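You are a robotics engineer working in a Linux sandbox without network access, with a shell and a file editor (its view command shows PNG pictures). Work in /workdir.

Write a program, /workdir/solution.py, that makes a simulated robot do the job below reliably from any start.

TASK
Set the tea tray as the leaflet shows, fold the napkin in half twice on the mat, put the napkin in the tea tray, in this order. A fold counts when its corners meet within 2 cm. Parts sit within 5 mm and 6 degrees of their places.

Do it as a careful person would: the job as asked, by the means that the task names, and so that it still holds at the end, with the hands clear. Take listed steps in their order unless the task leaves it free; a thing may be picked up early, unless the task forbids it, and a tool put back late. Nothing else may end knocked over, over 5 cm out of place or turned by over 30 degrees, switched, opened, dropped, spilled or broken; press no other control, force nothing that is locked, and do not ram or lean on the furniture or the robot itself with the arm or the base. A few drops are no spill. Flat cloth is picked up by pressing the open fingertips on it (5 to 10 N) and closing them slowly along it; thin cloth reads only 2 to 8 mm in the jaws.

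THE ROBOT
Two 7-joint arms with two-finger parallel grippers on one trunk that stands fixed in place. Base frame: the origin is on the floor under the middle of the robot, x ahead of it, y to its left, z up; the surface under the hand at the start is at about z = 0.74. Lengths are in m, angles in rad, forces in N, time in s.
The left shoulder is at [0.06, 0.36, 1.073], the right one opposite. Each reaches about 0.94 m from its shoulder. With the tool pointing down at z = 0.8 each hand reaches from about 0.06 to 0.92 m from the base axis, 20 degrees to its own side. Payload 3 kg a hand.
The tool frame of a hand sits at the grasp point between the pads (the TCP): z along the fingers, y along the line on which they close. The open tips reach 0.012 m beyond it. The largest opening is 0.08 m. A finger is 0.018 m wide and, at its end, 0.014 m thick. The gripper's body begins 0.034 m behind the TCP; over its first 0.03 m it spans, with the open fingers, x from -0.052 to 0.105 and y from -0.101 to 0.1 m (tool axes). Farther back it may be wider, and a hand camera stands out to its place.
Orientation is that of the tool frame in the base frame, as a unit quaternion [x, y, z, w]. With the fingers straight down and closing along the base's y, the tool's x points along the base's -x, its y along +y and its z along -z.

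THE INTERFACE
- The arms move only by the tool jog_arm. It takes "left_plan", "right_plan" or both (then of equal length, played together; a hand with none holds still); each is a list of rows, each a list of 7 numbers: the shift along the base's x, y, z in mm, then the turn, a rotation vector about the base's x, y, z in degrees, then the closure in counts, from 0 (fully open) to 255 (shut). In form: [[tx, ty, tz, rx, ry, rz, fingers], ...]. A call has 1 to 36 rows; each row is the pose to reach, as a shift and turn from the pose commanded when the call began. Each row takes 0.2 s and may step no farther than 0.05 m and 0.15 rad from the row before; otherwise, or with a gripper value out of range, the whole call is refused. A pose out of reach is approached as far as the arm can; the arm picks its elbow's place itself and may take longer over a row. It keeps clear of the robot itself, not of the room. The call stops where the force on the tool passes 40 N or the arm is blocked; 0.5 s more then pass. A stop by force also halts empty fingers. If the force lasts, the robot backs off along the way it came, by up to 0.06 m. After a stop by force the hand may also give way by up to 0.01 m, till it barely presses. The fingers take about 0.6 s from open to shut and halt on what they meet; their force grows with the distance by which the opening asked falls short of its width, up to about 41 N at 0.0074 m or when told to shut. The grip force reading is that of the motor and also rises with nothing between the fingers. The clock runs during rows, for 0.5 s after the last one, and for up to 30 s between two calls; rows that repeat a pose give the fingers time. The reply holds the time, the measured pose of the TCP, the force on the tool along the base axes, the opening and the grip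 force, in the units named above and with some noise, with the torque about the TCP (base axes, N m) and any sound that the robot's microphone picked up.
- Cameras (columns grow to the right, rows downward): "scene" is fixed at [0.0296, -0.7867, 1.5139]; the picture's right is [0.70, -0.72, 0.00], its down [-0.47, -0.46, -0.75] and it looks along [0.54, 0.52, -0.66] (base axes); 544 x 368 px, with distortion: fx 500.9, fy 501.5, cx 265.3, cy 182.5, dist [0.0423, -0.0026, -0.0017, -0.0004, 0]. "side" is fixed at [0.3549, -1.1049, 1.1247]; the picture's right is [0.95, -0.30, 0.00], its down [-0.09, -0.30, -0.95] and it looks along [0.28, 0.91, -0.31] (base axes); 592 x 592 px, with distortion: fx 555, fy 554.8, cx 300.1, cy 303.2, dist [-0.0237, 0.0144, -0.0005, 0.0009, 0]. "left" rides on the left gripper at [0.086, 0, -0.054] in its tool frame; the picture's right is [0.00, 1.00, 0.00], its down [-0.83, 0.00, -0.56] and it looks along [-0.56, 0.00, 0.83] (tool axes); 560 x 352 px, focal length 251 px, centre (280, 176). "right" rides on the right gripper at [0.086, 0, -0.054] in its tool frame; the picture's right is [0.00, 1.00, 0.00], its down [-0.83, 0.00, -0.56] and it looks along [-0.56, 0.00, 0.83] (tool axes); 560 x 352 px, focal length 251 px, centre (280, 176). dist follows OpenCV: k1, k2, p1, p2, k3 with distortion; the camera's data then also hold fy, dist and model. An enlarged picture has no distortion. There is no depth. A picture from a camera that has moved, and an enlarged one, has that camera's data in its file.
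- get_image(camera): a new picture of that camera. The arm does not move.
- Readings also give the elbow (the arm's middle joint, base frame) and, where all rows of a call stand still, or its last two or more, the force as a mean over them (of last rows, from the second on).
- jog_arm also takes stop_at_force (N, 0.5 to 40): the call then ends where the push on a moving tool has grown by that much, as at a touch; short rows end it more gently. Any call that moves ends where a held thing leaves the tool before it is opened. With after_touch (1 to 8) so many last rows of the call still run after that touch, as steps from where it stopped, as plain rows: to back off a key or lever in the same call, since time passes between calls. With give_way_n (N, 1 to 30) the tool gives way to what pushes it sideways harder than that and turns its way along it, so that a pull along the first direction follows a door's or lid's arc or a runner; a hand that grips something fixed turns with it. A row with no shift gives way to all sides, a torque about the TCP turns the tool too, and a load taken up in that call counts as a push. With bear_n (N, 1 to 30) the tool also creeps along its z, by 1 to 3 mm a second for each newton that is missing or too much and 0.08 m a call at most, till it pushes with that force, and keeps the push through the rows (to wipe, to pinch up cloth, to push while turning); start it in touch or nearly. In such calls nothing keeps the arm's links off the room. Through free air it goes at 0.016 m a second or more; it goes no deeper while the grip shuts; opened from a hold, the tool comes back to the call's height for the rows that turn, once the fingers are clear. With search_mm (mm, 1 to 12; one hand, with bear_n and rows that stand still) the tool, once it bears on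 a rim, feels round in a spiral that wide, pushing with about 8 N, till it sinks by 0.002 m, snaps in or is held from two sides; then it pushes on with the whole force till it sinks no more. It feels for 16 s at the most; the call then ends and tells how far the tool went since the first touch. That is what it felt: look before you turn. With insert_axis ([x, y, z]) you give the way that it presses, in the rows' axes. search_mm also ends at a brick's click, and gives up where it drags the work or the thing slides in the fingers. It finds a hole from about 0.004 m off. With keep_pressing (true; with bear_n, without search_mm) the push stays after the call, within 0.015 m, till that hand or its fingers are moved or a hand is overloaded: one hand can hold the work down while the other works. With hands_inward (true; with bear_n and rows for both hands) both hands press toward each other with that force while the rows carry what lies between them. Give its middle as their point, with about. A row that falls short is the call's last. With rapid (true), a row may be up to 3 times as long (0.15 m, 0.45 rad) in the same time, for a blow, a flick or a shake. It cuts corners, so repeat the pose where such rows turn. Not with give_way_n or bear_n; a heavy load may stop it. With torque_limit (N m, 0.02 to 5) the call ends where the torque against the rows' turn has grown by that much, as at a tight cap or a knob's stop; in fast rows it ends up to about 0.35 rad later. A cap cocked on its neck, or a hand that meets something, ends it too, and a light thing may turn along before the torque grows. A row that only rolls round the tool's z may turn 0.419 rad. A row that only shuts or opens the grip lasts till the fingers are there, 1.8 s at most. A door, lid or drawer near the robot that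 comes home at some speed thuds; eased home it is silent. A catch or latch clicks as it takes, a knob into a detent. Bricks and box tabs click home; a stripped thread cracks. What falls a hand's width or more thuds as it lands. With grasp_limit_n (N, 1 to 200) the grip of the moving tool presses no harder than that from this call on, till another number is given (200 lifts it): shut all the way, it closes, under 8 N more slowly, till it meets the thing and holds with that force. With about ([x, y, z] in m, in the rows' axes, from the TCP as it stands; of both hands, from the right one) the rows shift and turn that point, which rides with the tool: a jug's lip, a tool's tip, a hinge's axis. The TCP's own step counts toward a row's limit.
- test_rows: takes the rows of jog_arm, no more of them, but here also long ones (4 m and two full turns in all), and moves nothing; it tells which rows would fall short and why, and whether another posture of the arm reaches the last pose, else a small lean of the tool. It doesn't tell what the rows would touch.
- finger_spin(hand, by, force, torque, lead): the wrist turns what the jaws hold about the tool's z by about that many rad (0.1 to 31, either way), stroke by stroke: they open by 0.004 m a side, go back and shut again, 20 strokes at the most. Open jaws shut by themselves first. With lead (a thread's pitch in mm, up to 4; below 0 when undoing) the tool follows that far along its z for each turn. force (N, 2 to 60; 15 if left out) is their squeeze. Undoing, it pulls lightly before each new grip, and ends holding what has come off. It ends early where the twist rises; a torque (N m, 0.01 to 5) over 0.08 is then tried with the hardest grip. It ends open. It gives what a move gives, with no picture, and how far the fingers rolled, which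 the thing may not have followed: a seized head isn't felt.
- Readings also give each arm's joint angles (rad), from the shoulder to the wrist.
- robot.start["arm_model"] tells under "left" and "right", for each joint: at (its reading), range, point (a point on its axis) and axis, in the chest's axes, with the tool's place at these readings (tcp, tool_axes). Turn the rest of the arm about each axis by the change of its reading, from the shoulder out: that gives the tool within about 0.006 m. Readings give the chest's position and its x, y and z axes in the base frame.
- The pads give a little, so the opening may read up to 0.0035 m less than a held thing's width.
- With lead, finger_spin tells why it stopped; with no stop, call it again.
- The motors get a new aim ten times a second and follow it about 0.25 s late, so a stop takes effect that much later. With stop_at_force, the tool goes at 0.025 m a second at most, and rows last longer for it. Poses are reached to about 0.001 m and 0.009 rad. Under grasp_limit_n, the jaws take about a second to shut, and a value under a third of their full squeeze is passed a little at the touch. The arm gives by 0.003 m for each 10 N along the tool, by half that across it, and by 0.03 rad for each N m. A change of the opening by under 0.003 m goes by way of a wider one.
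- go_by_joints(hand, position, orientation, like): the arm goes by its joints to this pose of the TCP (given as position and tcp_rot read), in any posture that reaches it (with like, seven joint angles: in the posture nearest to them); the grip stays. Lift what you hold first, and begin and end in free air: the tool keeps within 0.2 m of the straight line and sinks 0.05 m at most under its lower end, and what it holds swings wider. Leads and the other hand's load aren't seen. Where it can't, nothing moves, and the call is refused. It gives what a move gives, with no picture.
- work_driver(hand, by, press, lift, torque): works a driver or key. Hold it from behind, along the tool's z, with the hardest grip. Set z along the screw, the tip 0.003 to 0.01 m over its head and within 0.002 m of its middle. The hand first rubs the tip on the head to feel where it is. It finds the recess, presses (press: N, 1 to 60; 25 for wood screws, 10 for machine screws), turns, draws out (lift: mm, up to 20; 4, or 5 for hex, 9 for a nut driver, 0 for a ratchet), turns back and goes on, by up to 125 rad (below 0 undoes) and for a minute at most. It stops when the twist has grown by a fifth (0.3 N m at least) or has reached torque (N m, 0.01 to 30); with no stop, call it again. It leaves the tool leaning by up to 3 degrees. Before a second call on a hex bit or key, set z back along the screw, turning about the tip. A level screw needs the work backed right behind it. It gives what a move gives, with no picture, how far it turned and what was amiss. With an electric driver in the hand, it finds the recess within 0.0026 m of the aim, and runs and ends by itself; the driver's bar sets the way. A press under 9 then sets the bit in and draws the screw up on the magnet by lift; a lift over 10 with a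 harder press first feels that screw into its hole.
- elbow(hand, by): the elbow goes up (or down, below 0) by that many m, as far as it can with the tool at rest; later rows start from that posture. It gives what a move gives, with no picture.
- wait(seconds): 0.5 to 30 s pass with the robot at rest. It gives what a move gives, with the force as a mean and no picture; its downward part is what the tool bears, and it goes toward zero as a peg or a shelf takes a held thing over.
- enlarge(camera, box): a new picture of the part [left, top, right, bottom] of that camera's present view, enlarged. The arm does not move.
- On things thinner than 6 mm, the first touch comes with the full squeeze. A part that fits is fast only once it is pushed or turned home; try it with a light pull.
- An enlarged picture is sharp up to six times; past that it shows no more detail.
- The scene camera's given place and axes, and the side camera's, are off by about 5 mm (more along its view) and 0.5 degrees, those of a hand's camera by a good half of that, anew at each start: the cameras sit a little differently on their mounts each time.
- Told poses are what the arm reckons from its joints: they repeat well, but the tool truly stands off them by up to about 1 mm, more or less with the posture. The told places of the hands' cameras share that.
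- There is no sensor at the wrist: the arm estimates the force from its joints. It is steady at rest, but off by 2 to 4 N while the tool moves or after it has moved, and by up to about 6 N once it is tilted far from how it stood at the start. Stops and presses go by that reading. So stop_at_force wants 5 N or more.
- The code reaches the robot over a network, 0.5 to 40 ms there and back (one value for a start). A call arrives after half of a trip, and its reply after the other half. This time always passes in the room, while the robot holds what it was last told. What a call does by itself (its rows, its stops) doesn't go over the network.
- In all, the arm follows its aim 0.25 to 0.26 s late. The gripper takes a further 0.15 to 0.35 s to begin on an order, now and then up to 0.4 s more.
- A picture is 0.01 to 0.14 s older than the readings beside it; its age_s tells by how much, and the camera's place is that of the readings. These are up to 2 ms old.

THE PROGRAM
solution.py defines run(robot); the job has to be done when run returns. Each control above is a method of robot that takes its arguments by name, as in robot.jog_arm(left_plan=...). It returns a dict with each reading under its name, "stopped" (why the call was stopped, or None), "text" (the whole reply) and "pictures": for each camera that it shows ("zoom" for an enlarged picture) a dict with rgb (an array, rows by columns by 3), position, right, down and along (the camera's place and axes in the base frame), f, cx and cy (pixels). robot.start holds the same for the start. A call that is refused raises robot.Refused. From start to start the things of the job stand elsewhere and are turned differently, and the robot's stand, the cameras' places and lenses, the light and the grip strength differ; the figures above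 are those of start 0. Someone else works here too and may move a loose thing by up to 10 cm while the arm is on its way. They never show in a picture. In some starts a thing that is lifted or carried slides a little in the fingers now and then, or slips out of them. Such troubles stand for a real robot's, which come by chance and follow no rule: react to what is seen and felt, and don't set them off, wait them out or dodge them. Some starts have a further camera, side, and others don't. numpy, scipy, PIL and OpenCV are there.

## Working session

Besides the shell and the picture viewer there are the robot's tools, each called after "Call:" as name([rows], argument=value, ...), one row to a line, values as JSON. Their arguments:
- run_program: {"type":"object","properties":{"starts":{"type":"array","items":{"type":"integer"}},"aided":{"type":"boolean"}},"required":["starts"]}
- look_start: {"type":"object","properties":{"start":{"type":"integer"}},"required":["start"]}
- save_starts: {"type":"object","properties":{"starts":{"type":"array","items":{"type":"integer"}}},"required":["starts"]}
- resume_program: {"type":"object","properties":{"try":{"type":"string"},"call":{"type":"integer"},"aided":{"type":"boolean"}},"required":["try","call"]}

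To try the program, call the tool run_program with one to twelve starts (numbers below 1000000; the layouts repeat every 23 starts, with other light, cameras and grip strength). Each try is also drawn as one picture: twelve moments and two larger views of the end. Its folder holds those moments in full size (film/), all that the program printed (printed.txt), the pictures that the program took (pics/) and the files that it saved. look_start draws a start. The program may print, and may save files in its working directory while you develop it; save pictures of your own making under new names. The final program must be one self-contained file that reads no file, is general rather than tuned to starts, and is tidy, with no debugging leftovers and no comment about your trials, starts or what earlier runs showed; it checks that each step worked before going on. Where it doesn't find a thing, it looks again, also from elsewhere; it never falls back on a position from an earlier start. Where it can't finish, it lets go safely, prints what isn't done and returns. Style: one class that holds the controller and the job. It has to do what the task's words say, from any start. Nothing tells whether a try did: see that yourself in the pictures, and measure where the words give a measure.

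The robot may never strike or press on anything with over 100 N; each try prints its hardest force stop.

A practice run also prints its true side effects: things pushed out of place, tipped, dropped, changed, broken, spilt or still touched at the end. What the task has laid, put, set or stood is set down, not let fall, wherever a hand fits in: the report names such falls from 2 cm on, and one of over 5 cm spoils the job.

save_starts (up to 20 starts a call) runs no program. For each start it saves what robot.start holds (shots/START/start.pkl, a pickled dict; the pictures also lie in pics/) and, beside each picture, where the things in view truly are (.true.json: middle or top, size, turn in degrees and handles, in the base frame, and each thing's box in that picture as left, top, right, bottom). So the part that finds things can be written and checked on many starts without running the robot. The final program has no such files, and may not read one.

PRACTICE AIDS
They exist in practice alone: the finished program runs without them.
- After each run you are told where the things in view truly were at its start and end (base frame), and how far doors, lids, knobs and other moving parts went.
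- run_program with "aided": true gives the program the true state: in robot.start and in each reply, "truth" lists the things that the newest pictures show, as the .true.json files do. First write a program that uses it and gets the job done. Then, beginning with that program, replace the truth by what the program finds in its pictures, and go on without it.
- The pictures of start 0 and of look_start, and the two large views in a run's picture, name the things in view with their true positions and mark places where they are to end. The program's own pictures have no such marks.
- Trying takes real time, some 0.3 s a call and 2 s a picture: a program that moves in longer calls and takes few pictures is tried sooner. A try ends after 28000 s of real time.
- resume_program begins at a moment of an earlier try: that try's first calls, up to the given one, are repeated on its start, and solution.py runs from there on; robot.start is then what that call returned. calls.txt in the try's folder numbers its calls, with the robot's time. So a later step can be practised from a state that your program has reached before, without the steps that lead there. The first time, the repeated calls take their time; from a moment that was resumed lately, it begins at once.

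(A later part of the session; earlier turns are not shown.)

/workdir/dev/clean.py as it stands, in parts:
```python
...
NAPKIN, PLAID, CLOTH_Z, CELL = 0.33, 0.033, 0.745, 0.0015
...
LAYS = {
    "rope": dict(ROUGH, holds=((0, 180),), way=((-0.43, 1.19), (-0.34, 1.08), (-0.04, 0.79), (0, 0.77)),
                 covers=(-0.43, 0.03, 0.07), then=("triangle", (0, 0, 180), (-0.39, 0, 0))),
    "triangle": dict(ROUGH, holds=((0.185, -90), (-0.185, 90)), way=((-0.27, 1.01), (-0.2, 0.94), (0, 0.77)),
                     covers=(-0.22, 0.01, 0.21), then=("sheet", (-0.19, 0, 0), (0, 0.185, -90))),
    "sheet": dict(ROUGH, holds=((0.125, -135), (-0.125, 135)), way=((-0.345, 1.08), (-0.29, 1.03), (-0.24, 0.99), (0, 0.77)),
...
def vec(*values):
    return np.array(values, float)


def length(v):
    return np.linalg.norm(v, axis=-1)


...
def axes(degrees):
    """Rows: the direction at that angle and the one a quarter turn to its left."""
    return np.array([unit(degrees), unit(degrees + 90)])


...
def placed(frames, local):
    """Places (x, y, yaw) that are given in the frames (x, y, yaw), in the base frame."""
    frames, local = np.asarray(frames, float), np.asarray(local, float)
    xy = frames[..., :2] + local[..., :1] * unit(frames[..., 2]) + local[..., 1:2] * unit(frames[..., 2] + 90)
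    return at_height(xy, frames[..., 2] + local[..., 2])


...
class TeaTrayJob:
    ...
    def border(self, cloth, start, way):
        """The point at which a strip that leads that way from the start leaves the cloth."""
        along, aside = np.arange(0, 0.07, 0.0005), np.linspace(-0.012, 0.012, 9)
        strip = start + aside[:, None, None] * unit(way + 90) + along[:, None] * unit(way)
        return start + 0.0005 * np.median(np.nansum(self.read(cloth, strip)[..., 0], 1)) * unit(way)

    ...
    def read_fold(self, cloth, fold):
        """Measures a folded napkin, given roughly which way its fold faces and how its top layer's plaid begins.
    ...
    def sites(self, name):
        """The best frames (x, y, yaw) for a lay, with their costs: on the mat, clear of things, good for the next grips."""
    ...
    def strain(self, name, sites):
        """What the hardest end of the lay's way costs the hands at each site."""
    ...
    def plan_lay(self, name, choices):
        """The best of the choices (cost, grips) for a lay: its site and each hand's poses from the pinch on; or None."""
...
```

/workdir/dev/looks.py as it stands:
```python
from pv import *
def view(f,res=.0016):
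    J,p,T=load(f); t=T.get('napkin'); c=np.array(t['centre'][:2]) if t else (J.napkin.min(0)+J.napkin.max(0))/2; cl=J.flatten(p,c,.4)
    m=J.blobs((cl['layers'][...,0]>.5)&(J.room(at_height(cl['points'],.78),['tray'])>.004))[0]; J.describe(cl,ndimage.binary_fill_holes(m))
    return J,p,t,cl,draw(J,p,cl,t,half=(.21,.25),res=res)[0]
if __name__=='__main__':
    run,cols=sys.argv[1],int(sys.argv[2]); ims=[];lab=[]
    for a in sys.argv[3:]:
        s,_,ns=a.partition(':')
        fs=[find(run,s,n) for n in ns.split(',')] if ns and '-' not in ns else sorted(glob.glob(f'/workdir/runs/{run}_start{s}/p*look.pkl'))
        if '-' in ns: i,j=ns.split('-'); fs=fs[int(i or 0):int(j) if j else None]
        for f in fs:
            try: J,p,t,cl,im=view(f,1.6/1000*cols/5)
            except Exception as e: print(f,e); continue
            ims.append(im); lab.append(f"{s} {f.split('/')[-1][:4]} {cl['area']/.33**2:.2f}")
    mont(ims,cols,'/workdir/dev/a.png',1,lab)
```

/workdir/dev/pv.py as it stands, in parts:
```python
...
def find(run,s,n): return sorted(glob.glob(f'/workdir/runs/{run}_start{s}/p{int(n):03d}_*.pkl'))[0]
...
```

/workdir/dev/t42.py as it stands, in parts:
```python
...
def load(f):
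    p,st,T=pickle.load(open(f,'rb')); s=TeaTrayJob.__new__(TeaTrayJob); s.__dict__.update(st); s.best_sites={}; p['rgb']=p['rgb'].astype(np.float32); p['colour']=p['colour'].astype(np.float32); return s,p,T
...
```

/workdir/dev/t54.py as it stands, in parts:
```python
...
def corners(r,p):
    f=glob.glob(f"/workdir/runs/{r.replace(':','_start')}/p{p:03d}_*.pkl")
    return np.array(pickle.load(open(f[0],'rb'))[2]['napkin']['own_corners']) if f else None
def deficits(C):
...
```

```bash
cd /workdir/dev; cat > t58.py <<'E'
from looks import *
import time
for s,n in((3,64),(9,51),(17,62),(21,84),(13,90),(1,87)):
    J,p,T=load(find('098',s,n)); t=time.time(); S,C=J.sites('first'); J.sites('second'); t1=time.time()
    tot=C+J.strain('first',S); out=[]
    for y in np.unique(S[:,2]):
        i=np.flatnonzero(S[:,2]==y); i=i[tot[i].argmin()]
        pl=J.plan_lay('second',[(0,placed(S[i],LAYS['first']['then'][1:]))])
        out.append(f"{y:.0f}({(S[:,2]==y).sum()}):{tot[i]:.1f}+{pl['cost'] if pl else 9:.1f}")
    print(s,J.mat.round(2),round(t1-t,1),round(time.time()-t1,1),*out)
E
python3 t58.py
```

```text
3 [ 0.42  0.1  -0.19] 3.0 4.3 -0(23):0.4+2.4 15(19):0.6+0.8 30(10):1.2+0.8 45(5):1.9+0.8 60(5):1.5+0.7 75(10):1.2+0.5 90(16):1.3+0.7 105(8):1.2+0.7 120(4):1.8+0.8 135(2):2.6+1.5 165(1):2.4+2.9 180(22):0.4+3.4 195(17):0.6+0.4 210(9):1.2+0.5 225(6):1.6+0.5 240(8):1.6+0.4 255(14):1.1+0.2 270(16):1.3+0.3 285(4):2.3+1.0 345(1):2.5+2.6
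9 [0.52 0.1  0.11] 3.2 4.5 0(13):0.3+5.9 15(10):0.6+4.5 30(9):0.7+0.6 45(7):0.7+0.6 60(9):0.5+0.5 75(11):0.2+0.5 90(15):0.1+0.5 105(14):0.2+0.5 120(11):0.5+0.6 135(7):0.8+0.6 150(5):1.0+0.9 180(12):0.3+3.3 195(9):0.7+2.8 210(7):0.9+0.4 225(7):0.8+0.4 240(10):0.5+0.2 255(15):0.1+0.1 270(15):0.2+0.1 285(10):0.6+0.2 300(4):1.2+0.4
17 [ 0.73 -0.14  0.05] 3.3 3.5 15(2):14.2+9.0 30(8):5.3+9.0 45(14):1.8+0.2 60(10):1.5+0.1 75(17):1.4+0.1 90(16):1.4+0.1 105(9):1.6+0.1 120(7):0.7+0.1 135(5):2.0+0.1 150(8):1.8+0.6 165(16):12.6+9.0 210(4):8.3+9.0 225(9):2.3+0.9 240(9):2.2+0.6 255(10):1.4+0.9 270(13):0.7+0.6 285(8):0.7+0.7 300(2):1.5+0.7 315(2):2.0+0.7 330(10):1.9+1.1 345(21):12.1+9.0
21 [ 0.73 -0.14  0.14] 2.8 2.8 15(4):16.2+9.0 30(15):7.4+9.0 45(15):2.4+0.4 60(7):4.0+0.4 75(15):2.8+0.2 90(16):2.9+0.1 105(9):3.3+0.1 120(4):4.6+0.1 135(4):5.8+0.1 150(8):6.2+9.0 165(10):18.6+9.0 195(1):21.8+9.0 210(9):13.4+9.0 225(13):4.4+0.9 240(8):2.9+0.6 255(10):3.9+0.6 270(13):2.4+0.9 285(4):3.2+0.6 315(3):2.9+0.8 330(12):5.1+9.0 345(20):16.9+9.0
13 [ 0.78 -0.14  0.04] 2.8 1.6 0(1):31.6+9.0 15(6):29.1+9.0 30(12):20.2+9.0 45(13):13.5+9.0 60(7):20.8+9.0 75(13):22.3+9.0 90(14):5.4+0.9 105(5):10.3+0.8 120(6):10.4+0.6 135(5):11.1+0.8 150(13):14.2+9.0 165(13):24.0+9.0 180(3):29.6+9.0 195(4):26.8+9.0 210(7):20.6+9.0 225(11):19.6+9.0 240(10):13.3+9.0 255(12):16.9+9.0 270(17):5.9+1.2 285(5):9.9+1.1 315(2):12.6+1.3 330(9):14.6+9.0 345(12):22.8+9.0
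1 [ 0.73 -0.05 -0.17] 3.0 4.3 30(7):1.3+0.2 45(8):1.3+0.2 60(5):1.1+0.1 75(14):0.5+0.1 90(19):0.3+0.1 105(16):0.6+0.1 120(13):0.6+0.0 135(9):0.7+0.1 150(10):1.1+0.2 165(2):2.9+3.1 210(6):1.2+0.6 225(8):0.9+0.5 240(10):0.8+0.5 255(12):0.5+0.5 270(17):0.2+0.5 285(15):0.5+0.6 300(8):1.1+0.6 315(9):1.3+0.6 330(11):1.1+0.7 345(1):3.4+9.0
```

```bash
cd /workdir/runs; grep -h -B7 -A2 'leant' 098_start21/log.txt | cut -c1-250 | sed 's/  */ /g'; echo; grep -h -B4 -A1 'leant' 098_start1/log.txt | cut -c1-220| sed 's/  */ /g'; grep -c leant 098_*/log.txt 080_*/log.txt | grep -v ':0'; grep -h -B3 -A3 'at 44 N' 098_start13/log.txt | cut -c1-250| sed 's/  */ /g'
```

```text
 572.5 #283 LOOK p66 area 0.92 0.89 0.40 0.89 0.97 [329 308 314 333] [475 432]
 FOLD dists [306, 318, 327, 337, 435, 475] open 0.89 mid [0.689, -0.043]
 572.5 #283 smooth [<cloth>, [[0.7585, -0.6516], [-0.6291, -0.7773]]] 
 572.5 #283 stroke [[[[0.846, -0.1742], [0.9179, -0.2351]]]] 
 -> stroke False
 572.5 #283 stroke [[[[0.846, -0.1742], [0.8892, -0.2108]]]] 
 . r[0.846, -0.1741, 0.7588] F[0.6, -1.5, 0.8] w0.0 g27.4 touch
 . r[0.8859, -0.2056, 0.7753] F[1.6, -2.8, -0.2] w0.0 g26.7 the right upper arm leant on something, up to 46 N / stopped in row 8 (right hand): the arm was blocked (upper arm on something outside); the commanded pose is now the measure
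 ELBOWS [0.0041, 0.4221, 1.3892] [0.359, -0.2289, 1.0919] -0.6529999999999998
 -> stroke True

 . r[0.551, -0.1805, 0.7582] F[-1.3, -0.3, 1.0] w0.0 g29.3 touch
 . r[0.4884, -0.243, 0.7548] F[0.3, 1.5, 5.2] w0.0 g28.9 
 -> stroke True
 -> smooth True
 . l[0.6505, -0.0547, 1.1297] F[-0.5, -0.1, 0.6] w0.08 g0.1 r[0.5474, -0.3297, 1.2007] F[-1.1, -1.0, -0.5] w0.0 g29.3 the right forearm leant on something, up to 10 N
 pic p045_halve_look left 
 . l[0.6125, -0.0343, 1.1557] F[0.5, 0.1, 0.4] w0.08 g0.0 r[0.5475, -0.33, 1.2] F[-2.0, -1.2, 0.6] w0.0 g29.0 the right forearm leant on something, up to 9 N
 JOINTS go_by_joints left [0.2, 0.1, 0.5, 1.9, -0.2, 0.6, -2.9] [0.6, 0.1, 0.0, 1.9, -0.1, 0.6, -3.0] None
--
 FOLD dists [282, 291, 326, 328, 428, 438] open 0.92 mid [0.652, -0.054]
 444.9 #228 free_corner [<cloth>, {score:0.6328, at:[0.8059, 0.0955], edges:[[-0.9897, -0.1431], [0.1431, -0.9897]], begins:[0.011, 0.0], tip:[0.8035, 0.0982], inward:[-0.5987, -0.801]}] 
 444.9 #228 lay [corner, <cloth>, [[0, [[0.7645, 0.0549, -135.5691]]]]] 
 PLAN corner cost -0.04 site [0.7559, 0.0465, -135.5691] l [0.764 0.055] -136>-136 t0 L0
 . l[0.7646, 0.0547, 0.8529] F[0.5, -0.3, -1.1] w0.0538 g0.1 r[0.5476, -0.3299, 1.1198] F[-1.4, -0.9, -0.4] w0.0 g29.0 the right forearm leant on something, up to 20 N
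 pic p047_free_corner_lay left 
098_start1/log.txt:3
098_start21/log.txt:1
080_start25/log.txt:1
080_start28/log.txt:1
080_start36/log.txt:1
080_start42/log.txt:1
 . r[0.7711, -0.115, 0.7573] F[-1.2, -0.7, 1.5] w0.0498 g0.0 touch
 . r[0.7724, -0.116, 0.7566] F[-0.4, -1.8, 6.6] w0.0017 g41.1 
 -> pinch True
 . l[0.5047, 0.0472, 1.0843] F[0.9, -14.4, 0.6] w0.0017 g42.5 r[0.5137, -0.1585, 1.0824] F[0.0, 12.3, 1.5] w0.0017 g41.2 stopped in row 19 (left hand): the force on the tool passed its limit at 44 N (the readings are from after the stop)
 693.0 #317 let_go [[left, right], [0.0, 0.0], True] 
 -> lay <plan True>
 pic p071_halve_look left 
```

```bash
cd /workdir/dev; cat > t59.py <<'E'
from looks import *
import os,re
rows=[];seen=[]
for f in sorted(glob.glob('/workdir/runs/0[7-9]*_start*/fold*.pkl')):
    fold=pickle.load(open(f,'rb'))
    if fold['long']>.2: continue
    d=os.path.dirname(f); g=glob.glob(f"{d}/p{f[-7:-4]}_*.pkl")
    if not g: continue
    try: J,p,t,cl,im=view(g[0],.0009)
    except Exception as e: continue
    C=np.array(t['own_corners']); 
    if any(abs(C-k).max()<.002 for k in seen): continue
    seen.append(C); r=J.read_fold(cl,fold)
    if not r: continue
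    rows.append((d[14:].replace('_start',':'),f[-7:-4],g[0],fold,C))
pickle.dump(rows,open('quarters.pkl','wb')); print(len(rows))
E
python3 t59.py; cat > t60.py <<'E'
from looks import *
for name,n,g,fold,C in pickle.load(open('quarters.pkl','rb')):
    J,p,t,cl,im=view(g,.0009); r=J.read_fold(cl,fold); fr=axes(r['facing']); top=r['tops'][2]
    o=np.argsort(-C[:,2]); rel=(1000*(C[o,:2]-C[o[0],:2])@fr.T).round().astype(int)[1:]
    mx=max(length(C[i,:2]-C[j,:2]) for i in range(4) for j in range(i))
    wide=[1000*(2*(J.border(cl,top+vec(a,.125)@fr,r['facing']+90)-top)@fr[1]-NAPKIN) for a in(.03,)]
    print(name,n,f'max {1000*mx:.0f}',rel.tolist(),'z',(1000*C[o,2]-743).round().astype(int).tolist(),'err',(1000*(top-C[o[0],:2])@fr.T).round().astype(int),'gap',(1000*r['gaps'][2]).round().astype(int),f"L{1000*r['gaps'][0][1]:.0f} w{1000*r['widths'][1]:.0f} a{wide[0]:.0f} s{r['scores'][1]:.2f}")
E
python3 t60.py | sed 's/, /,/g'
```

```text
22
080:24 056 max 21 [[-3,-2],[-1,1],[15,9]] z [9,7,1,0] err [0 2] gap [-2 -1] L-0 w12 a5 s0.99
080:24 059 max 24 [[-1,1],[1,4],[20,12]] z [10,7,1,0] err [1 1] gap [-1  0] L0 w7 a7 s0.99
080:24 062 max 27 [[0,0],[2,5],[24,13]] z [9,7,1,0] err [0 1] gap [0 0] L0 w12 a7 s0.99
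080:24 065 max 32 [[2,-2],[7,1],[31,10]] z [13,8,1,0] err [0 0] gap [1 0] L1 w14 a3 s0.97
080:24 068 max 33 [[-11,13],[2,9],[22,15]] z [20,9,6,4] err [-3 -3] gap [-5  2] L-1 w18 a-10 s0.93
080:24 069 max 32 [[-8,14],[0,17],[23,22]] z [16,6,4,3] err [-2 -2] gap [-5  1] L-0 w21 a5 s0.97
080:24 070 max 32 [[-8,14],[0,17],[23,22]] z [15,6,4,3] err [-2 -2] gap [-5  1] L-0 w20 a7 s0.97
080:24 071 max 32 [[-9,14],[0,17],[22,22]] z [15,6,4,3] err [-3 -2] gap [-4  1] L0 w12 a7 s0.97
080:40 091 max 29 [[-3,-15],[16,-22],[4,-29]] z [18,9,1,1] err [ 0 -4] gap [ -1 -21] L25 w18 a-16 s0.95
084:24 006 max 50 [[-2,-50],[1,-46],[17,-23]] z [31,12,4,1] err [  0 -40] gap [ 0 -9] L-6 w9 a1 s0.98
085:24 004 max 17 [[-1,-2],[6,-3],[12,8]] z [9,5,3,1] err [1 1] gap [-1 -2] L-0 w9 a5 s0.98
089:24 003 max 33 [[-2,13],[4,-15],[-3,18]] z [33,25,9,4] err [-5 11] gap [ -5 -23] L-2 w-7 a-42 s0.38
091:24 003 max 39 [[-17,3],[-21,23],[-4,39]] z [15,6,4,4] err [-4 30] gap [-18 -25] L21 w-40 a-38 s0.99
093:24 003 max 71 [[27,12],[0,3],[8,71]] z [16,10,9,4] err [-5  9] gap [ 1 -9] L35 w43 a-19 s0.95
094:24 003 max 23 [[-23,3],[-7,-7],[-4,-3]] z [15,14,10,4] err [-3  1] gap [-19  -7] L12 w-80 a-3 s0.77
097:24 004 max 8 [[-7,-2],[-4,-3],[1,0]] z [18,14,10,4] err [-3 -3] gap [-6 -1] L-1 w4 a4 s0.98
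098:17 065 max 19 [[16,-7],[3,5],[8,10]] z [9,5,1,1] err [18 -6] gap [-13   2] L10 w-12 a27 s0.99
098:17 067 max 18 [[15,-7],[4,5],[4,6]] z [9,4,2,1] err [17 -7] gap [-13   1] L9 w-18 a23 s0.99
098:17 068 max 8 [[-4,-5],[2,-1],[3,0]] z [8,7,2,1] err [0 2] gap [-1 -3] L-1 w4 a1 s0.99
098:17 075 max 9 [[-2,-3],[0,-7],[0,-9]] z [15,15,4,4] err [ 2 -1] gap [-1 -6] L3 w2 a4 s0.98
098:3 067 max 17 [[-2,2],[13,10],[3,12]] z [6,6,1,1] err [-3  6] gap [ 1 -4] L-3 w17 a15 s0.99
098:3 070 max 22 [[14,-7],[13,10],[3,13]] z [6,2,1,1] err [11 -5] gap [-5  0] L2 w1 a32 s0.99
```

```bash
cd /workdir/dev; cat > t61.py <<'E'
import pickle,glob,sys,numpy as np
for s in sys.argv[2:]:
  last={}
  for f in sorted(glob.glob(f'/workdir/runs/{sys.argv[1]}_start{s}/p*.pkl')):
    p,st,T=pickle.load(open(f,'rb'))
    for k in('tea tray','tea tray leaflet'):
        if k in T:
            c=np.array(T[k]['centre'][:2])
            if k in last and np.linalg.norm(c-last[k])>.002: print(s,k,f[-26:],st['now']['time'],last[k],c)
            last[k]=c
E
python3 t61.py 098 17 13; awk '/ 698\.[0-9] #/{p=1} p' ../runs/098_start17/log.txt | grep -vE 'offset|FOLD' | head -24 | cut -c1-200 | sed 's/  */ /g'
```

```text
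17 tea tray tart17/p087_halve_look.pkl 732.4 [0.704 0.314] [0.653 0.299]
17 tea tray tart17/p090_halve_look.pkl 770.5 [0.653 0.299] [0.653 0.301]
13 tea tray art13/p013_put_release.pkl 83.3 [0.761 0.34 ] [0.765 0.335]
13 tea tray art13/p035_put_release.pkl 262.2 [0.765 0.335] [0.764 0.333]
 698.2 #336 LOOK p85 area 0.26 0.85 0.40 0.95 0.85 [165 167 154 160] [240 217]
 698.2 #336 lay [sheet, <cloth>, [[0.0341, [[0.6771, 0.3485, 118.6535], [0.5667, 0.3741, 36.2264]]], [0.4055, [[0.7127, 0.4579, -152.6875], [0.6771, 0.3485, 118.6535]]]]] 
 NOPLAN sheet 2
 698.2 #336 lay [rope, <cloth>, [[-0.1837, [[0.5667, 0.3741, 36.2264]]], [0.1877, [[0.7127, 0.4579, -152.6875]]], [0.2179, [[0.6771, 0.3485, 118.6535]]], [1.5000, [[0.7121, 0.4548, -148.855]]], [1.5
 PLAN rope cost 0.28 site [0.701, 0.0802, 75.0483] l [0.567 0.374] 36>-105 t0 L44
 pic p086_halve_lay left 
 712.7 #338 pinch [{left:<cloth>}, 7] 
 . l[0.5662, 0.3752, 0.7646] F[-1.9, 1.1, 4.5] w0.0369 g1.8 touch
 . l[0.5673, 0.3752, 0.7639] F[0.8, 1.2, 7.0] w0.0203 g36.3 
 -> pinch True
 . l[0.5676, 0.3417, 0.9607] F[-1.2, -0.9, 3.3] w0.0 g33.0 stopped in row 8 (left hand): the held thing left the tool; the commanded pose is now the measured one
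 725.7 #345 let_go [[left], [0.0, 0.0], False] 
 -> lay <plan False>
 pic p087_halve_look left 
 pic p088_halve_look left 
 733.5 #351 LOOK p88 area 0.21 0.70 0.40 0.74 0.71 [140 152 151 156] [234 187]
 733.5 #351 lay [sheet, <cloth>, [[1.1012, [[0.5077, 0.3638, -1.94], [0.6144, 0.3423, 94.2124]]], [1.1315, [[0.5077, 0.3638, -1.94], [0.6638, 0.4196, 179.9692]]]]] 
 NOPLAN sheet 2
 733.5 #351 lay [rope, <cloth>, [[0.4773, [[0.5077, 0.3638, -1.94]]], [0.6239, [[0.6144, 0.3423, 94.2124]]], [0.6542, [[0.6638, 0.4196, 179.9692]]], [1.5000, [[0.6586, 0.4137, -166.841]]], [1.5000, 
 PLAN rope cost 0.72 site [0.701, 0.0802, 75.0483] l [0.508 0.364] -2>-105 t-12 L44
 pic p089_halve_lay left 
 737.9 #353 pinch [{left:<cloth>}, 7] 
 . l[0.5084, 0.3634, 0.7754] F[-0.7, 0.0, 3.3] w0.046 g0.0 stopped in row 5 (left hand): the force on the tool passed its limit at 40 N (the readings are from after the stop); the comma
 . l[0.5086, 0.3632, 0.7753] F[0.0, 0.1, 2.2] w0.046 g0.0 touch
```

```bash
cd /workdir; wc -l src/*.py; cat src/1_head.py; cat src/2_motion.py
```

```text
   158 src/1_head.py
   246 src/2_motion.py
   127 src/3_see.py
   284 src/4_survey.py
   238 src/5_tins.py
   188 src/6_cloth_see.py
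   204 src/7_cloth.py
   185 src/7_fold.py
   273 src/8_run.py
  1903 total
"""Sets the tea tray, folds the napkin in half twice on the mat and lays it in the tray.

A pose is [x, y, z, yaw, lean x, lean y, opening] in metres, degrees and millimetres. The yaw points
away from the hand's camera, the fingers close across it, and the lean is the way they point.
Colours are log ratios (red/green, blue/green, brightness) measured against the table's wood.
"""
import contextlib
import itertools

import cv2
import numpy as np
from scipy import ndimage, optimize, signal
from scipy.spatial.transform import Rotation

HANDS = ("left", "right")
SIDE = {"left": 1, "right": -1}
OTHER = {"left": "right", "right": "left"}
UP = np.array([0.0, 0.0, 1.0])
FELL_SHORT = "the arm fell short"

SHOULDER = {hand: np.array([0.06, 0.36 * SIDE[hand], 1.073]) for hand in HANDS}
UPPER_ARM, FOREARM, TOOL_LENGTH, WRIST_OFFSET = 0.3266, 0.3928, 0.207, 0.088
CAMERA_PLACE = np.array([0.086, 0.0, -0.054])
CAMERA_AXES = np.array([[0, 1, 0], [-0.826, 0, -0.563], [-0.563, 0, 0.826]]).T
# Balls (x, y, z, radius) in tool axes that stand for one shut finger and for the rest of the hand.
FINGER_BALLS = np.array([[0, 0.007, 0.003, 0.010], [0, 0.014, -0.010, 0.012],
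                         [0, 0.024, -0.022, 0.015], [0, 0.038, -0.038, 0.018]])
HAND_BALLS = np.array([[0, y, -0.066, 0.032] for y in (-0.07, -0.035, 0, 0.035, 0.07)]
                      + [[-0.03, 0, -0.056, 0.022], [0.082, 0, -0.059, 0.025], [0.05, 0, -0.075, 0.03],
                         [0, 0, -0.13, 0.06], [0, 0, -0.19, 0.055], [0, 0, -0.245, 0.05]])
FINGERS = 2 * len(FINGER_BALLS)

TABLE_Z, MAT_Z, TRAY_FLOOR_Z, POCKET_RIM_Z, TRAY_RIM_Z = 0.740, 0.743, 0.746, 0.760, 0.762
LEAFLET_TOP_Z, LEAFLET_DEPTH, LEAFLET_SLOPE = 1.005, 0.195, np.radians(29)
MAT_HALF, TRAY_HALF = np.array([0.185, 0.25]), np.array([0.15, 0.14])
COMPARTMENT, COMPARTMENT_HALF = np.array([-0.038, 0.0]), np.array([0.105, 0.133])
NAPKIN, PLAID, CLOTH_Z, CELL = 0.33, 0.033, 0.745, 0.0015
MAT_COLOUR, PAPER_COLOUR = np.array([-0.28, 0.38]), np.array([-0.12, 0.22])
# The parts in the leaflet's order: radius, height and the pocket's place in the tray.
PARTS = {"tea caddy": (0.0275, 0.073, (0.107, 0.0986)),
         "sugar tin": (0.0255, 0.055, (0.107, 0.0335)),
         "milk powder tin": (0.0235, 0.051, (0.107, -0.0304)),
         "enamel cup": (0.0295, 0.062, (0.107, -0.0968))}
PART_COLOURS = dict(zip(PARTS, np.array([[-0.9, -0.1], [0.08, -1.4], [-0.12, 0.22], [1.1, 0.05]])))

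# The ways to lift the napkin and lay it down, each in a frame whose x is the way that it is drawn.
# holds: y and yaw of the hands; way: their x and height; covers: the cloth's x range and half width;
# then: the next way, with its grips (x, y, yaw); depths: how far inside the edge the fingertips bear;
# sweep: the fingers close across the edge, toward the inner one; layers: how many each hand has to take.
PINCH_Z, TILTS = 0.758, (0, 11, 22, -12, -24, -32)
LAY = dict(opening=44, sweep=False, tilts=(TILTS, TILTS), flips=(0, 180), exact=True, press=False, leave=0.0, speed=0.08,
           force=7, layers=(1, 1), thick=0.0045, widen=-0.001, depths=None)
ROUGH = dict(LAY, opening=46, exact=False, speed=0.15, thick=0.02, widen=1.0)
LAYS = {
    "rope": dict(ROUGH, holds=((0, 180),), way=((-0.43, 1.19), (-0.34, 1.08), (-0.04, 0.79), (0, 0.77)),
                 covers=(-0.43, 0.03, 0.07), then=("triangle", (0, 0, 180), (-0.39, 0, 0))),
    "triangle": dict(ROUGH, holds=((0.185, -90), (-0.185, 90)), way=((-0.27, 1.01), (-0.2, 0.94), (0, 0.77)),
                     covers=(-0.22, 0.01, 0.21), then=("sheet", (-0.19, 0, 0), (0, 0.185, -90))),
    "sheet": dict(ROUGH, holds=((0.125, -135), (-0.125, 135)), way=((-0.345, 1.08), (-0.29, 1.03), (-0.24, 0.99), (0, 0.77)),
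                  press=True, covers=(-0.29, 0.03, 0.165), then=("first", (-0.13, 0.143, -90), (-0.13, -0.143, 90))),
    "square": dict(ROUGH, holds=((0.138, -90), (-0.138, 90)), way=((-0.35, 1.08), (-0.3, 1.03), (-0.25, 0.99), (0, 0.77)),
                   press=True, opening=40, widen=0.006, covers=(-0.3, 0.025, 0.165), speed=0.12,
                   then=("first", (-0.14, 0.143, -90), (-0.14, -0.143, 90))),
    "corner": dict(ROUGH, holds=((0, 0),), way=((-0.012, 0.79), (0, 0.762)), covers=None, opening=54, press=True, speed=0.04),
    "first": dict(LAY, holds=((0.142, -90), (-0.142, 90)), way=((-0.215, 0.95), (-0.19, 0.915), (-0.115, 0.86), (0, 0.765)),
                  widen=0.003, covers=(-0.16, 0.01, 0.165), then=("second", (0, 0, 180), (-0.153, 0, 0))),
    "second": dict(LAY, holds=((0.079, -90), (-0.079, 90)), way=((-0.22, 0.93), (-0.17, 0.89), (-0.045, 0.785), (0, 0.77)),
                   covers=(-0.16, 0.01, 0.085), then=("drag", (-0.024, 0.056, 135)), leave=0.012, speed=0.07, flips=(0,),
                   tilts=((12, 4, -4, -12, 20), (16, 21, 11, 8)), depths=(0.008, 0.0045), layers=(1, 2), thick=0.006),
    "drag": dict(LAY, holds=((0, 90),), covers=(-0.15, 0, 0.06), opening=50, sweep=True, force=11, leave=0.046, speed=0.07, thick=0.008),
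}
LEAST_WIDTH = {1: 0.0008, 2: 0.0024}
# The twice folded napkin is drawn by its closed corner: how far in it is held, the distance from there to the
# point about which it swings, and its outline about the grip.
DRAG_DEPTH, DRAG_PIVOT = 0.038, 0.125
DRAG_OUTLINE = np.array([[x, side * y, 0] for side in (-1, 1)
                         for x, y in ((0.033, 0), (-0.02, 0.058), (-0.079, 0.112), (-0.137, 0.058), (-0.195, 0))])


def vec(*values):
    return np.array(values, float)


def length(v):
    return np.linalg.norm(v, axis=-1)


def normed(v):
    return v / np.maximum(length(v), 1e-9)[..., None]


def unit(degrees):
    return np.stack([np.cos(np.radians(degrees)), np.sin(np.radians(degrees))], -1)


def heading(v):
    return np.degrees(np.arctan2(v[..., 1], v[..., 0]))


def wrap(value, centre=0.0, period=360.0):
    return (value - centre + period / 2) % period - period / 2 + centre


def axes(degrees):
    """Rows: the direction at that angle and the one a quarter turn to its left."""
    return np.array([unit(degrees), unit(degrees + 90)])


def at_height(xy, z):
    xy = np.asarray(xy, float)
    return np.concatenate([xy[..., :2], np.broadcast_to(z, xy.shape[:-1])[..., None]], -1)


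def pose(xy, z, yaw=0.0, lean=(0.0, 0.0), opening=80.0):
    """One pose, or an array of them where the arguments are arrays."""
    xy, lean = np.asarray(xy, float), np.asarray(lean, float)
    return np.stack(np.broadcast_arrays(xy[..., 0], xy[..., 1], z, yaw, lean[..., 0], lean[..., 1], opening), -1)


def shifted(poses, xy=(0.0, 0.0), z=0.0, opening=None):
    if opening is None:
        return poses + pose(xy, z, opening=0.0)
    return poses * (np.arange(7) < 6) + pose(xy, z, opening=opening)


def placed(frames, local):
    """Places (x, y, yaw) that are given in the frames (x, y, yaw), in the base frame."""
    frames, local = np.asarray(frames, float), np.asarray(local, float)
    xy = frames[..., :2] + local[..., :1] * unit(frames[..., 2]) + local[..., 1:2] * unit(frames[..., 2] + 90)
    return at_height(xy, frames[..., 2] + local[..., 2])


def pick_along(values, index):
    """From the last axis but one of the values, the entries that the index names."""
    return np.take_along_axis(values, index[..., None, None], -2)[..., 0, :]


def grid(*ranges):
    """Every combination of the given values, as one flat array for each of them."""
    return [g.ravel() for g in np.meshgrid(*ranges, indexing="ij")]


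class TeaTrayJob:
    """The controller of both arms and their cameras, and the job that they do."""

    def __init__(self, robot):
        self.robot = robot
        self.now = dict(robot.start)
        self.aim = {hand: pose((0, 0), 0) for hand in HANDS}
        self.load = {hand: None for hand in HANDS}
        self.mount = {hand: np.zeros(6) for hand in HANDS}
        self.wood = {}
        self.table = self.mat = self.mat_half = self.leaflet = self.tray = self.wall = self.tray_hand = None
        self.parts, self.best_sites = {}, {}
        self.napkin = np.zeros((0, 2))
        for hand in HANDS:
            self.aim[hand] = self.measured(hand)

    # ---------------------------------------------------------------- moving

    def call(self, control, **arguments):
        reply = getattr(self.robot, control)(**arguments)
        self.now.update(reply)
        return reply

    @staticmethod
    def tilt(poses):
        return Rotation.from_rotvec(np.stack([poses[..., 5], -poses[..., 4], 0 * poses[..., 4]], -1), degrees=True)

    def turn(self, poses):
        spin = Rotation.from_rotvec(poses[..., 3, None] * UP, degrees=True)
        return self.tilt(poses) * spin * Rotation.from_quat([0, 1, 0, 0])

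    def measured(self, hand):
        x, _, z = Rotation.from_quat(self.now[hand + "_tcp_rot"]).as_matrix().T
        place = self.now[hand + "_position"]
        result = pose(place, place[2], 0, normed(z[:2]) * np.degrees(np.arccos(min(1, -z[2]))), self.aim[hand][6])
        result[3] = wrap(heading(-self.tilt(result).inv().apply(x)), self.aim[hand][3])
        return result

    def width(self, hand):
        return self.now[hand + "_gripper_width"]

    @staticmethod
    def rows(start, ways, speed, spin=36.0):
        """Cuts the ways of the hands into rows of 0.2 s; all hands pass their n-th pose together."""
        keys = {hand: np.array([start[hand], *way]) for hand, way in ways.items()}
        steps = np.diff(list(keys.values()), axis=1)
        lasts = np.maximum(length(steps[..., :3]) / speed, length(steps[..., 3:6]) / spin).max(0)
        times = np.r_[0, np.cumsum(np.maximum(lasts, 0.1))]
        count = int(np.ceil(times[-1] / 0.2))
        moments = np.arange(1, count + 1) / count * times[-1]
        return {hand: np.array([np.interp(moments, times, column) for column in key.T]).T for hand, key in keys.items()}

    def play(self, rows, **options):
        """Plays rows of poses; returns why they were stopped, or None."""
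        count = len(next(iter(rows.values())))
        for first in range(0, count, 36):
            plans = {}
            for hand, poses in rows.items():
                poses = poses[first:first + 36]
                step = poses[0] - self.measured(hand)
                if length(step[:3]) > 0.049 or length(step[3:6]) > 8.4:
                    self.aim.update({hand: self.measured(hand) for hand in rows})
                    return FELL_SHORT
                turns = self.turn(poses) * Rotation.from_quat(self.now[hand + "_tcp_rot"]).inv()
                plans[hand + "_plan"] = np.c_[1000 * (poses[:, :3] - self.now[hand + "_position"]),
                                              turns.as_rotvec(degrees=True),
                                              np.round(255 * (1 - np.clip(poses[:, 6], 0, 80) / 80))].tolist()
                self.aim[hand] = poses[-1].copy()
            stopped = self.call("jog_arm", **plans, **options)["stopped"]
            for hand in rows:
                actual = self.measured(hand)
                miss = actual - self.aim[hand]
                if stopped or "bear_n" in options or length(miss[:3]) > 0.004 or length(miss[3:6]) > 1.2:
                    self.aim[hand] = actual
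                if "bear_n" not in options and (length(miss[:3]) > 0.015 or length(miss[3:6]) > 6):
                    stopped = stopped or FELL_SHORT
            if stopped:
                return stopped
        return None

    def move(self, ways, speed=0.21, **options):
        return self.play(self.rows(self.aim, ways, speed), **options)

    def set_fingers(self, openings, **options):
        self.play({hand: np.array([shifted(self.measured(hand), opening=opening)] * 2)
                   for hand, opening in openings.items()}, **options)

    def touch(self, hand, lowest, force=6.0):
        """Lowers the hand till it meets something; tells whether it did."""
        goal = shifted(self.aim[hand], z=lowest - self.aim[hand][2])
        return bool(self.move({hand: [goal]}, 0.018, stop_at_force=force))

    def rise(self, hands, by=0.08):
        self.move({hand: [self.within_reach(hand, shifted(self.aim[hand], z=by))] for hand in hands}, 0.12)

    # ---------------------------------------------------------------- keeping clear

    def arm(self, hand, poses):
        """The arm at each of the poses: centres and radii of its balls, and how far its joints are from their ends."""
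        shape, poses = poses.shape[:-1], poses.reshape(-1, 7)
        tool = self.turn(poses).as_matrix()
        local = np.tile(np.r_[FINGER_BALLS, FINGER_BALLS, HAND_BALLS], (len(poses), 1, 1))
        local[:, :FINGERS, 1] += np.maximum(poses[:, 6:] / 2000, PARTS[self.load[hand]][0] if self.load[hand] else 0)
        local[:, :FINGERS // 2, 1] *= -1
        centres = poses[:, None, :3] + local[..., :3] @ tool.transpose(0, 2, 1)

        along = tool[:, :, 2]
        flange = poses[:, :3] - TOOL_LENGTH * along
        forearm = normed((flange - SHOULDER[hand]) * [1, 1, 0])
        for _ in range(3):
            outward = normed(forearm - along * (forearm * along).sum(1, keepdims=True))
            wrist = flange - WRIST_OFFSET * outward
            span = wrist - SHOULDER[hand]
            reach, level = length(span), normed(span * [1, 1, 0])
            opened = np.clip((UPPER_ARM ** 2 + reach ** 2 - FOREARM ** 2) / (2 * UPPER_ARM * reach), -1, 1)
            raised = (np.arcsin(span[:, 2] / reach) + np.arccos(opened))[:, None]
            elbow = SHOULDER[hand] + UPPER_ARM * (level * np.cos(raised) + UP * np.sin(raised))
            slope = np.arctan2((wrist - elbow)[:, 2], ((wrist - elbow) * level).sum(1)) - np.radians(12.1)
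            forearm = level * np.cos(slope)[:, None] + UP * np.sin(slope)[:, None]
        across, swing = np.cross(UP, level), np.maximum(0.088, 0.056 - 0.55 * UPPER_ARM * np.cos(raised))
        links = [elbow + share * (wrist - elbow) + side * half * across for side in (-1, 1)
                 for share, half in ((0, swing), (0.33, 0.06), (0.66, 0.035), (1, 0.035))]
        links += [(elbow + SHOULDER[hand]) / 2] + [elbow - 0.02 * UP + side * 0.05 * across for side in (-1, 1)]

        twist = SIDE[hand] * (poses[:, 3] - heading(self.tilt(poses).inv().apply(outward)))
        bend = np.degrees(np.arccos(np.clip((forearm * along).sum(1), -1, 1)))
        inward = np.degrees(slope - np.arctan2(along[:, 2], (along * level).sum(1)))
        angles = np.minimum.reduce([twist + 203, 113 - twist, bend - 9, inward + 3])
        joints = np.minimum.reduce([0.712 - reach, reach - 0.215, 0.002 * angles])
        radii = np.r_[local[0, :, 3], np.full(len(links), 0.062)]
        return np.concatenate([centres, np.stack(links, 1)], 1).reshape(*shape, -1, 3), radii, joints.reshape(shape)

    @staticmethod
    def outside(*distances):
        """Distance from a body, given the distances beyond its faces, which meet at right angles."""
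        distances = np.array(np.broadcast_arrays(*distances))
        return np.sqrt((np.maximum(distances, 0) ** 2).sum(0)) + np.minimum(distances.max(0), 0)

    def room(self, points, skip=()):
        """Distance of the points from the wall, the leaflet, the tray and the parts."""
        gaps = [np.full(points.shape[:-1], 1.0)]
        if self.wall is not None:
            gaps.append(abs(self.wall) - np.sign(self.wall) * points[..., 1])
        if self.leaflet is not None:
            front, side = np.moveaxis((points[..., :2] - self.leaflet[:2]) @ axes(self.leaflet[2]).T, -1, 0)
            face = front * np.cos(LEAFLET_SLOPE) + (points[..., 2] - TABLE_Z) * np.sin(LEAFLET_SLOPE)
            section = np.maximum.reduce([face, -front - LEAFLET_DEPTH, points[..., 2] - LEAFLET_TOP_Z])
            gaps.append(self.outside(section, abs(side) - self.leaflet[3]) - 0.004)
        if self.tray is not None and "tray" not in skip:
            local = (points[..., :2] - self.tray[:2]) @ axes(self.tray[2]).T
            beyond, hollow = abs(local) - TRAY_HALF, (COMPARTMENT_HALF - abs(local - COMPARTMENT)).min(-1)
            gaps.append(np.maximum(self.outside(beyond[..., 0], beyond[..., 1], points[..., 2] - TRAY_RIM_Z), hollow))
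        for name, foot in self.parts.items():
            if name not in skip and name not in self.load.values():
                radius, height, _ = PARTS[name]
                gaps.append(self.outside(length(points[..., :2] - foot[:2]) - radius, points[..., 2] - foot[2] - height))
        return np.min(gaps, 0)

    @staticmethod
    def between(*arms):
        """The least distance between two arms."""
        (a, b), radii = (arm[0].astype(np.float32) for arm in arms), arms[0][1]
        radii = (radii + np.interp(radii, (0.032, 0.05, 0.06, 0.062), (0, 0.015, 0.015, 0.025))).astype(np.float32)
        squares = (a * a).sum(-1)[..., None] + (b * b).sum(-1)[..., None, :] - 2 * a @ np.swapaxes(b, -1, -2)
        return (np.sqrt(np.maximum(squares, 0)) - (radii[:, None] + radii)).min((-1, -2))

    def slack(self, poses, skip=(), apart=0.0):
        """For poses of one hand or of both, the least room that is left, in metres; below zero they can't be taken."""
        arms = [self.arm(hand, own) for hand, own in poses.items()]
        gaps = [self.between(*arms) - apart] if len(arms) == 2 else []
        for centres, radii, joints in arms:
            floor = (centres[..., FINGERS:, 2] - radii[FINGERS:]).min(-1) - MAT_Z
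            gaps += [joints, floor + 0.008, (self.room(centres, skip) - radii).min(-1)]
        return np.min(np.broadcast_arrays(*gaps), 0)

    def within_reach(self, hand, wanted):
        """The pose, moved toward the shoulder or away from it as far as the arm needs."""
        inward = normed(SHOULDER[hand][:2] - wanted[:2])
        steps = np.linspace(-0.12, 0.12, 25)
        options = shifted(wanted, steps[:, None] * inward)
        return options[np.argmax(np.minimum(self.arm(hand, options)[2], 0.008) - 0.1 * abs(steps))]

    def rest(self, hand):
        """Where an idle hand waits; near the wall it is farther ahead, since the drawn-back elbow swings out."""
        ahead = np.interp(self.wall * SIDE[hand], (0.55, 0.64), (0.55, 0.47)) if self.wall * SIDE[hand] > 0 else 0.47
        return pose((ahead, 0.33 * SIDE[hand]), 1.12, -45 * SIDE[hand], opening=self.aim[hand][6])

    def aside(self, hand, poses):
        """A waiting place that keeps the hand out of the way while the other takes these poses."""
        x, y, z = grid((0, -0.1, 0.1), vec(0, 0.1, 0.2) * SIDE[hand], (0, 0.08))
        options = shifted(self.rest(hand), np.c_[x, y], z)
        room = self.between(self.arm(hand, options[:, None]), self.arm(OTHER[hand], poses)).min(1)
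        worth = np.minimum(room, 0.06) + 2 * np.minimum(self.slack({hand: options}), 0.03) - 0.04 * length(np.c_[x, y, z])
        return options[np.argmax(worth)]

    def separate(self):
        """Moves arms that stand in each other's way apart, a step at a time."""
        x, y, z = grid(*[(0, -0.03, 0.03)] * 3)
        for hand in HANDS * 4:
            options = shifted(self.aim[hand], np.c_[x, y], np.maximum(z, min(0.9 - self.aim[hand][2], 0)))
            room = self.between(self.arm(hand, options), self.arm(OTHER[hand], self.aim[OTHER[hand]]))
            if room[0] > 0.03:
                return
            self.move({hand: [options[np.argmax(room + 2 * np.minimum(self.slack({hand: options}), 0.005))]]}, 0.08)

    def route(self, goals, low):
        """The quickest clear way to the goals that goes sideways no lower than `low`, as stages of ways; or None."""
        def arch(hand, height, by_rest):
            start, goal = self.aim[hand], goals[hand]
            if length(goal[:2] - start[:2]) < 0.015 and abs(goal[3] - start[3]) < 10 and height == low:
                return [start, (start + goal) / 2, goal, goal]
            ends = [self.within_reach(hand, shifted(end, z=height - end[2])) if end[2] < height else end
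                    for end in (start, goal)]
            middle = self.rest(hand) if by_rest else self.within_reach(hand, (ends[0] + ends[1]) / 2)
            return [ends[0], middle, ends[1], goal]

        orders = [[list(goals)]] + ([[[hand], [OTHER[hand]]] for hand in HANDS] if len(goals) == 2 else [])
        ends = {hand: np.array([self.aim[hand], goals.get(hand, self.aim[hand])]) for hand in HANDS}
        wanted = min(0.02, self.slack(ends).min() - 0.002)
        options = []
        for by_rest, height, order in itertools.product((False, True), (low, 0.92, 1.0, 1.07, 1.15), orders):
            place, least, count = dict(self.aim), 1.0, 0
            stages = [{hand: arch(hand, max(height, low), by_rest) for hand in group} for group in order]
            for ways in stages:
                rows = self.rows(place, ways, 0.1, 25)
                least = min(least, self.slack({**place, **rows}).min())
                count += len(next(iter(rows.values())))
                place.update({hand: way[-1] for hand, way in ways.items()})
            options.append((count + 6000 * max(0, wanted - least), least, stages))
            if least >= wanted:
                break
        _, least, stages = min(options, key=lambda option: option[0])
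        return stages if least > min(wanted, 0) - 0.006 else None

    def travel(self, goals, speed=0.21, low=0.85):
        """Takes the hands to their goals; an idle hand that is in the way steps aside. Tells whether they got there."""
        for _ in range(3):
            stages = self.route(goals, low)
            stopped = next(filter(None, (self.move(ways, speed) for ways in stages)), None) if stages else FELL_SHORT
            if not stopped:
                for hand in goals:
                    self.untwist(hand)
                return True
            self.separate()
            if "force" in stopped or "blocked" in stopped:
                break
            for hand in set(HANDS) - set(goals):
                goals = {**goals, hand: self.aside(hand, np.array([self.aim[OTHER[hand]], goals[OTHER[hand]]]))}
        return False

    def untwist(self, hand):
        """Brings the elbow back up where the first and third joints have wound apart; a raised and empty arm goes by its joints."""
        joints, place = vec(*self.now[hand + "_joint angles"]), self.aim[hand]
        if abs(joints[2]) > 0.4 and place[2] > 1.0 and place[6] > 0:
            like = joints * [0, 1, 0, 1, 0, 1, 1]
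            like[0] = -SIDE[hand] * np.radians(heading(place[:3] - TOOL_LENGTH * self.turn(place).apply(UP) - SHOULDER[hand]))
            with contextlib.suppress(self.robot.Refused):
                self.call("go_by_joints", hand=hand, position=self.now[hand + "_position"],
                          orientation=self.now[hand + "_tcp_rot"], like=like.tolist())
        if abs(self.now[hand + "_joint angles"][2]) > 0.8:
            with contextlib.suppress(self.robot.Refused):
                self.call("elbow", hand=hand, by=0.1)
```

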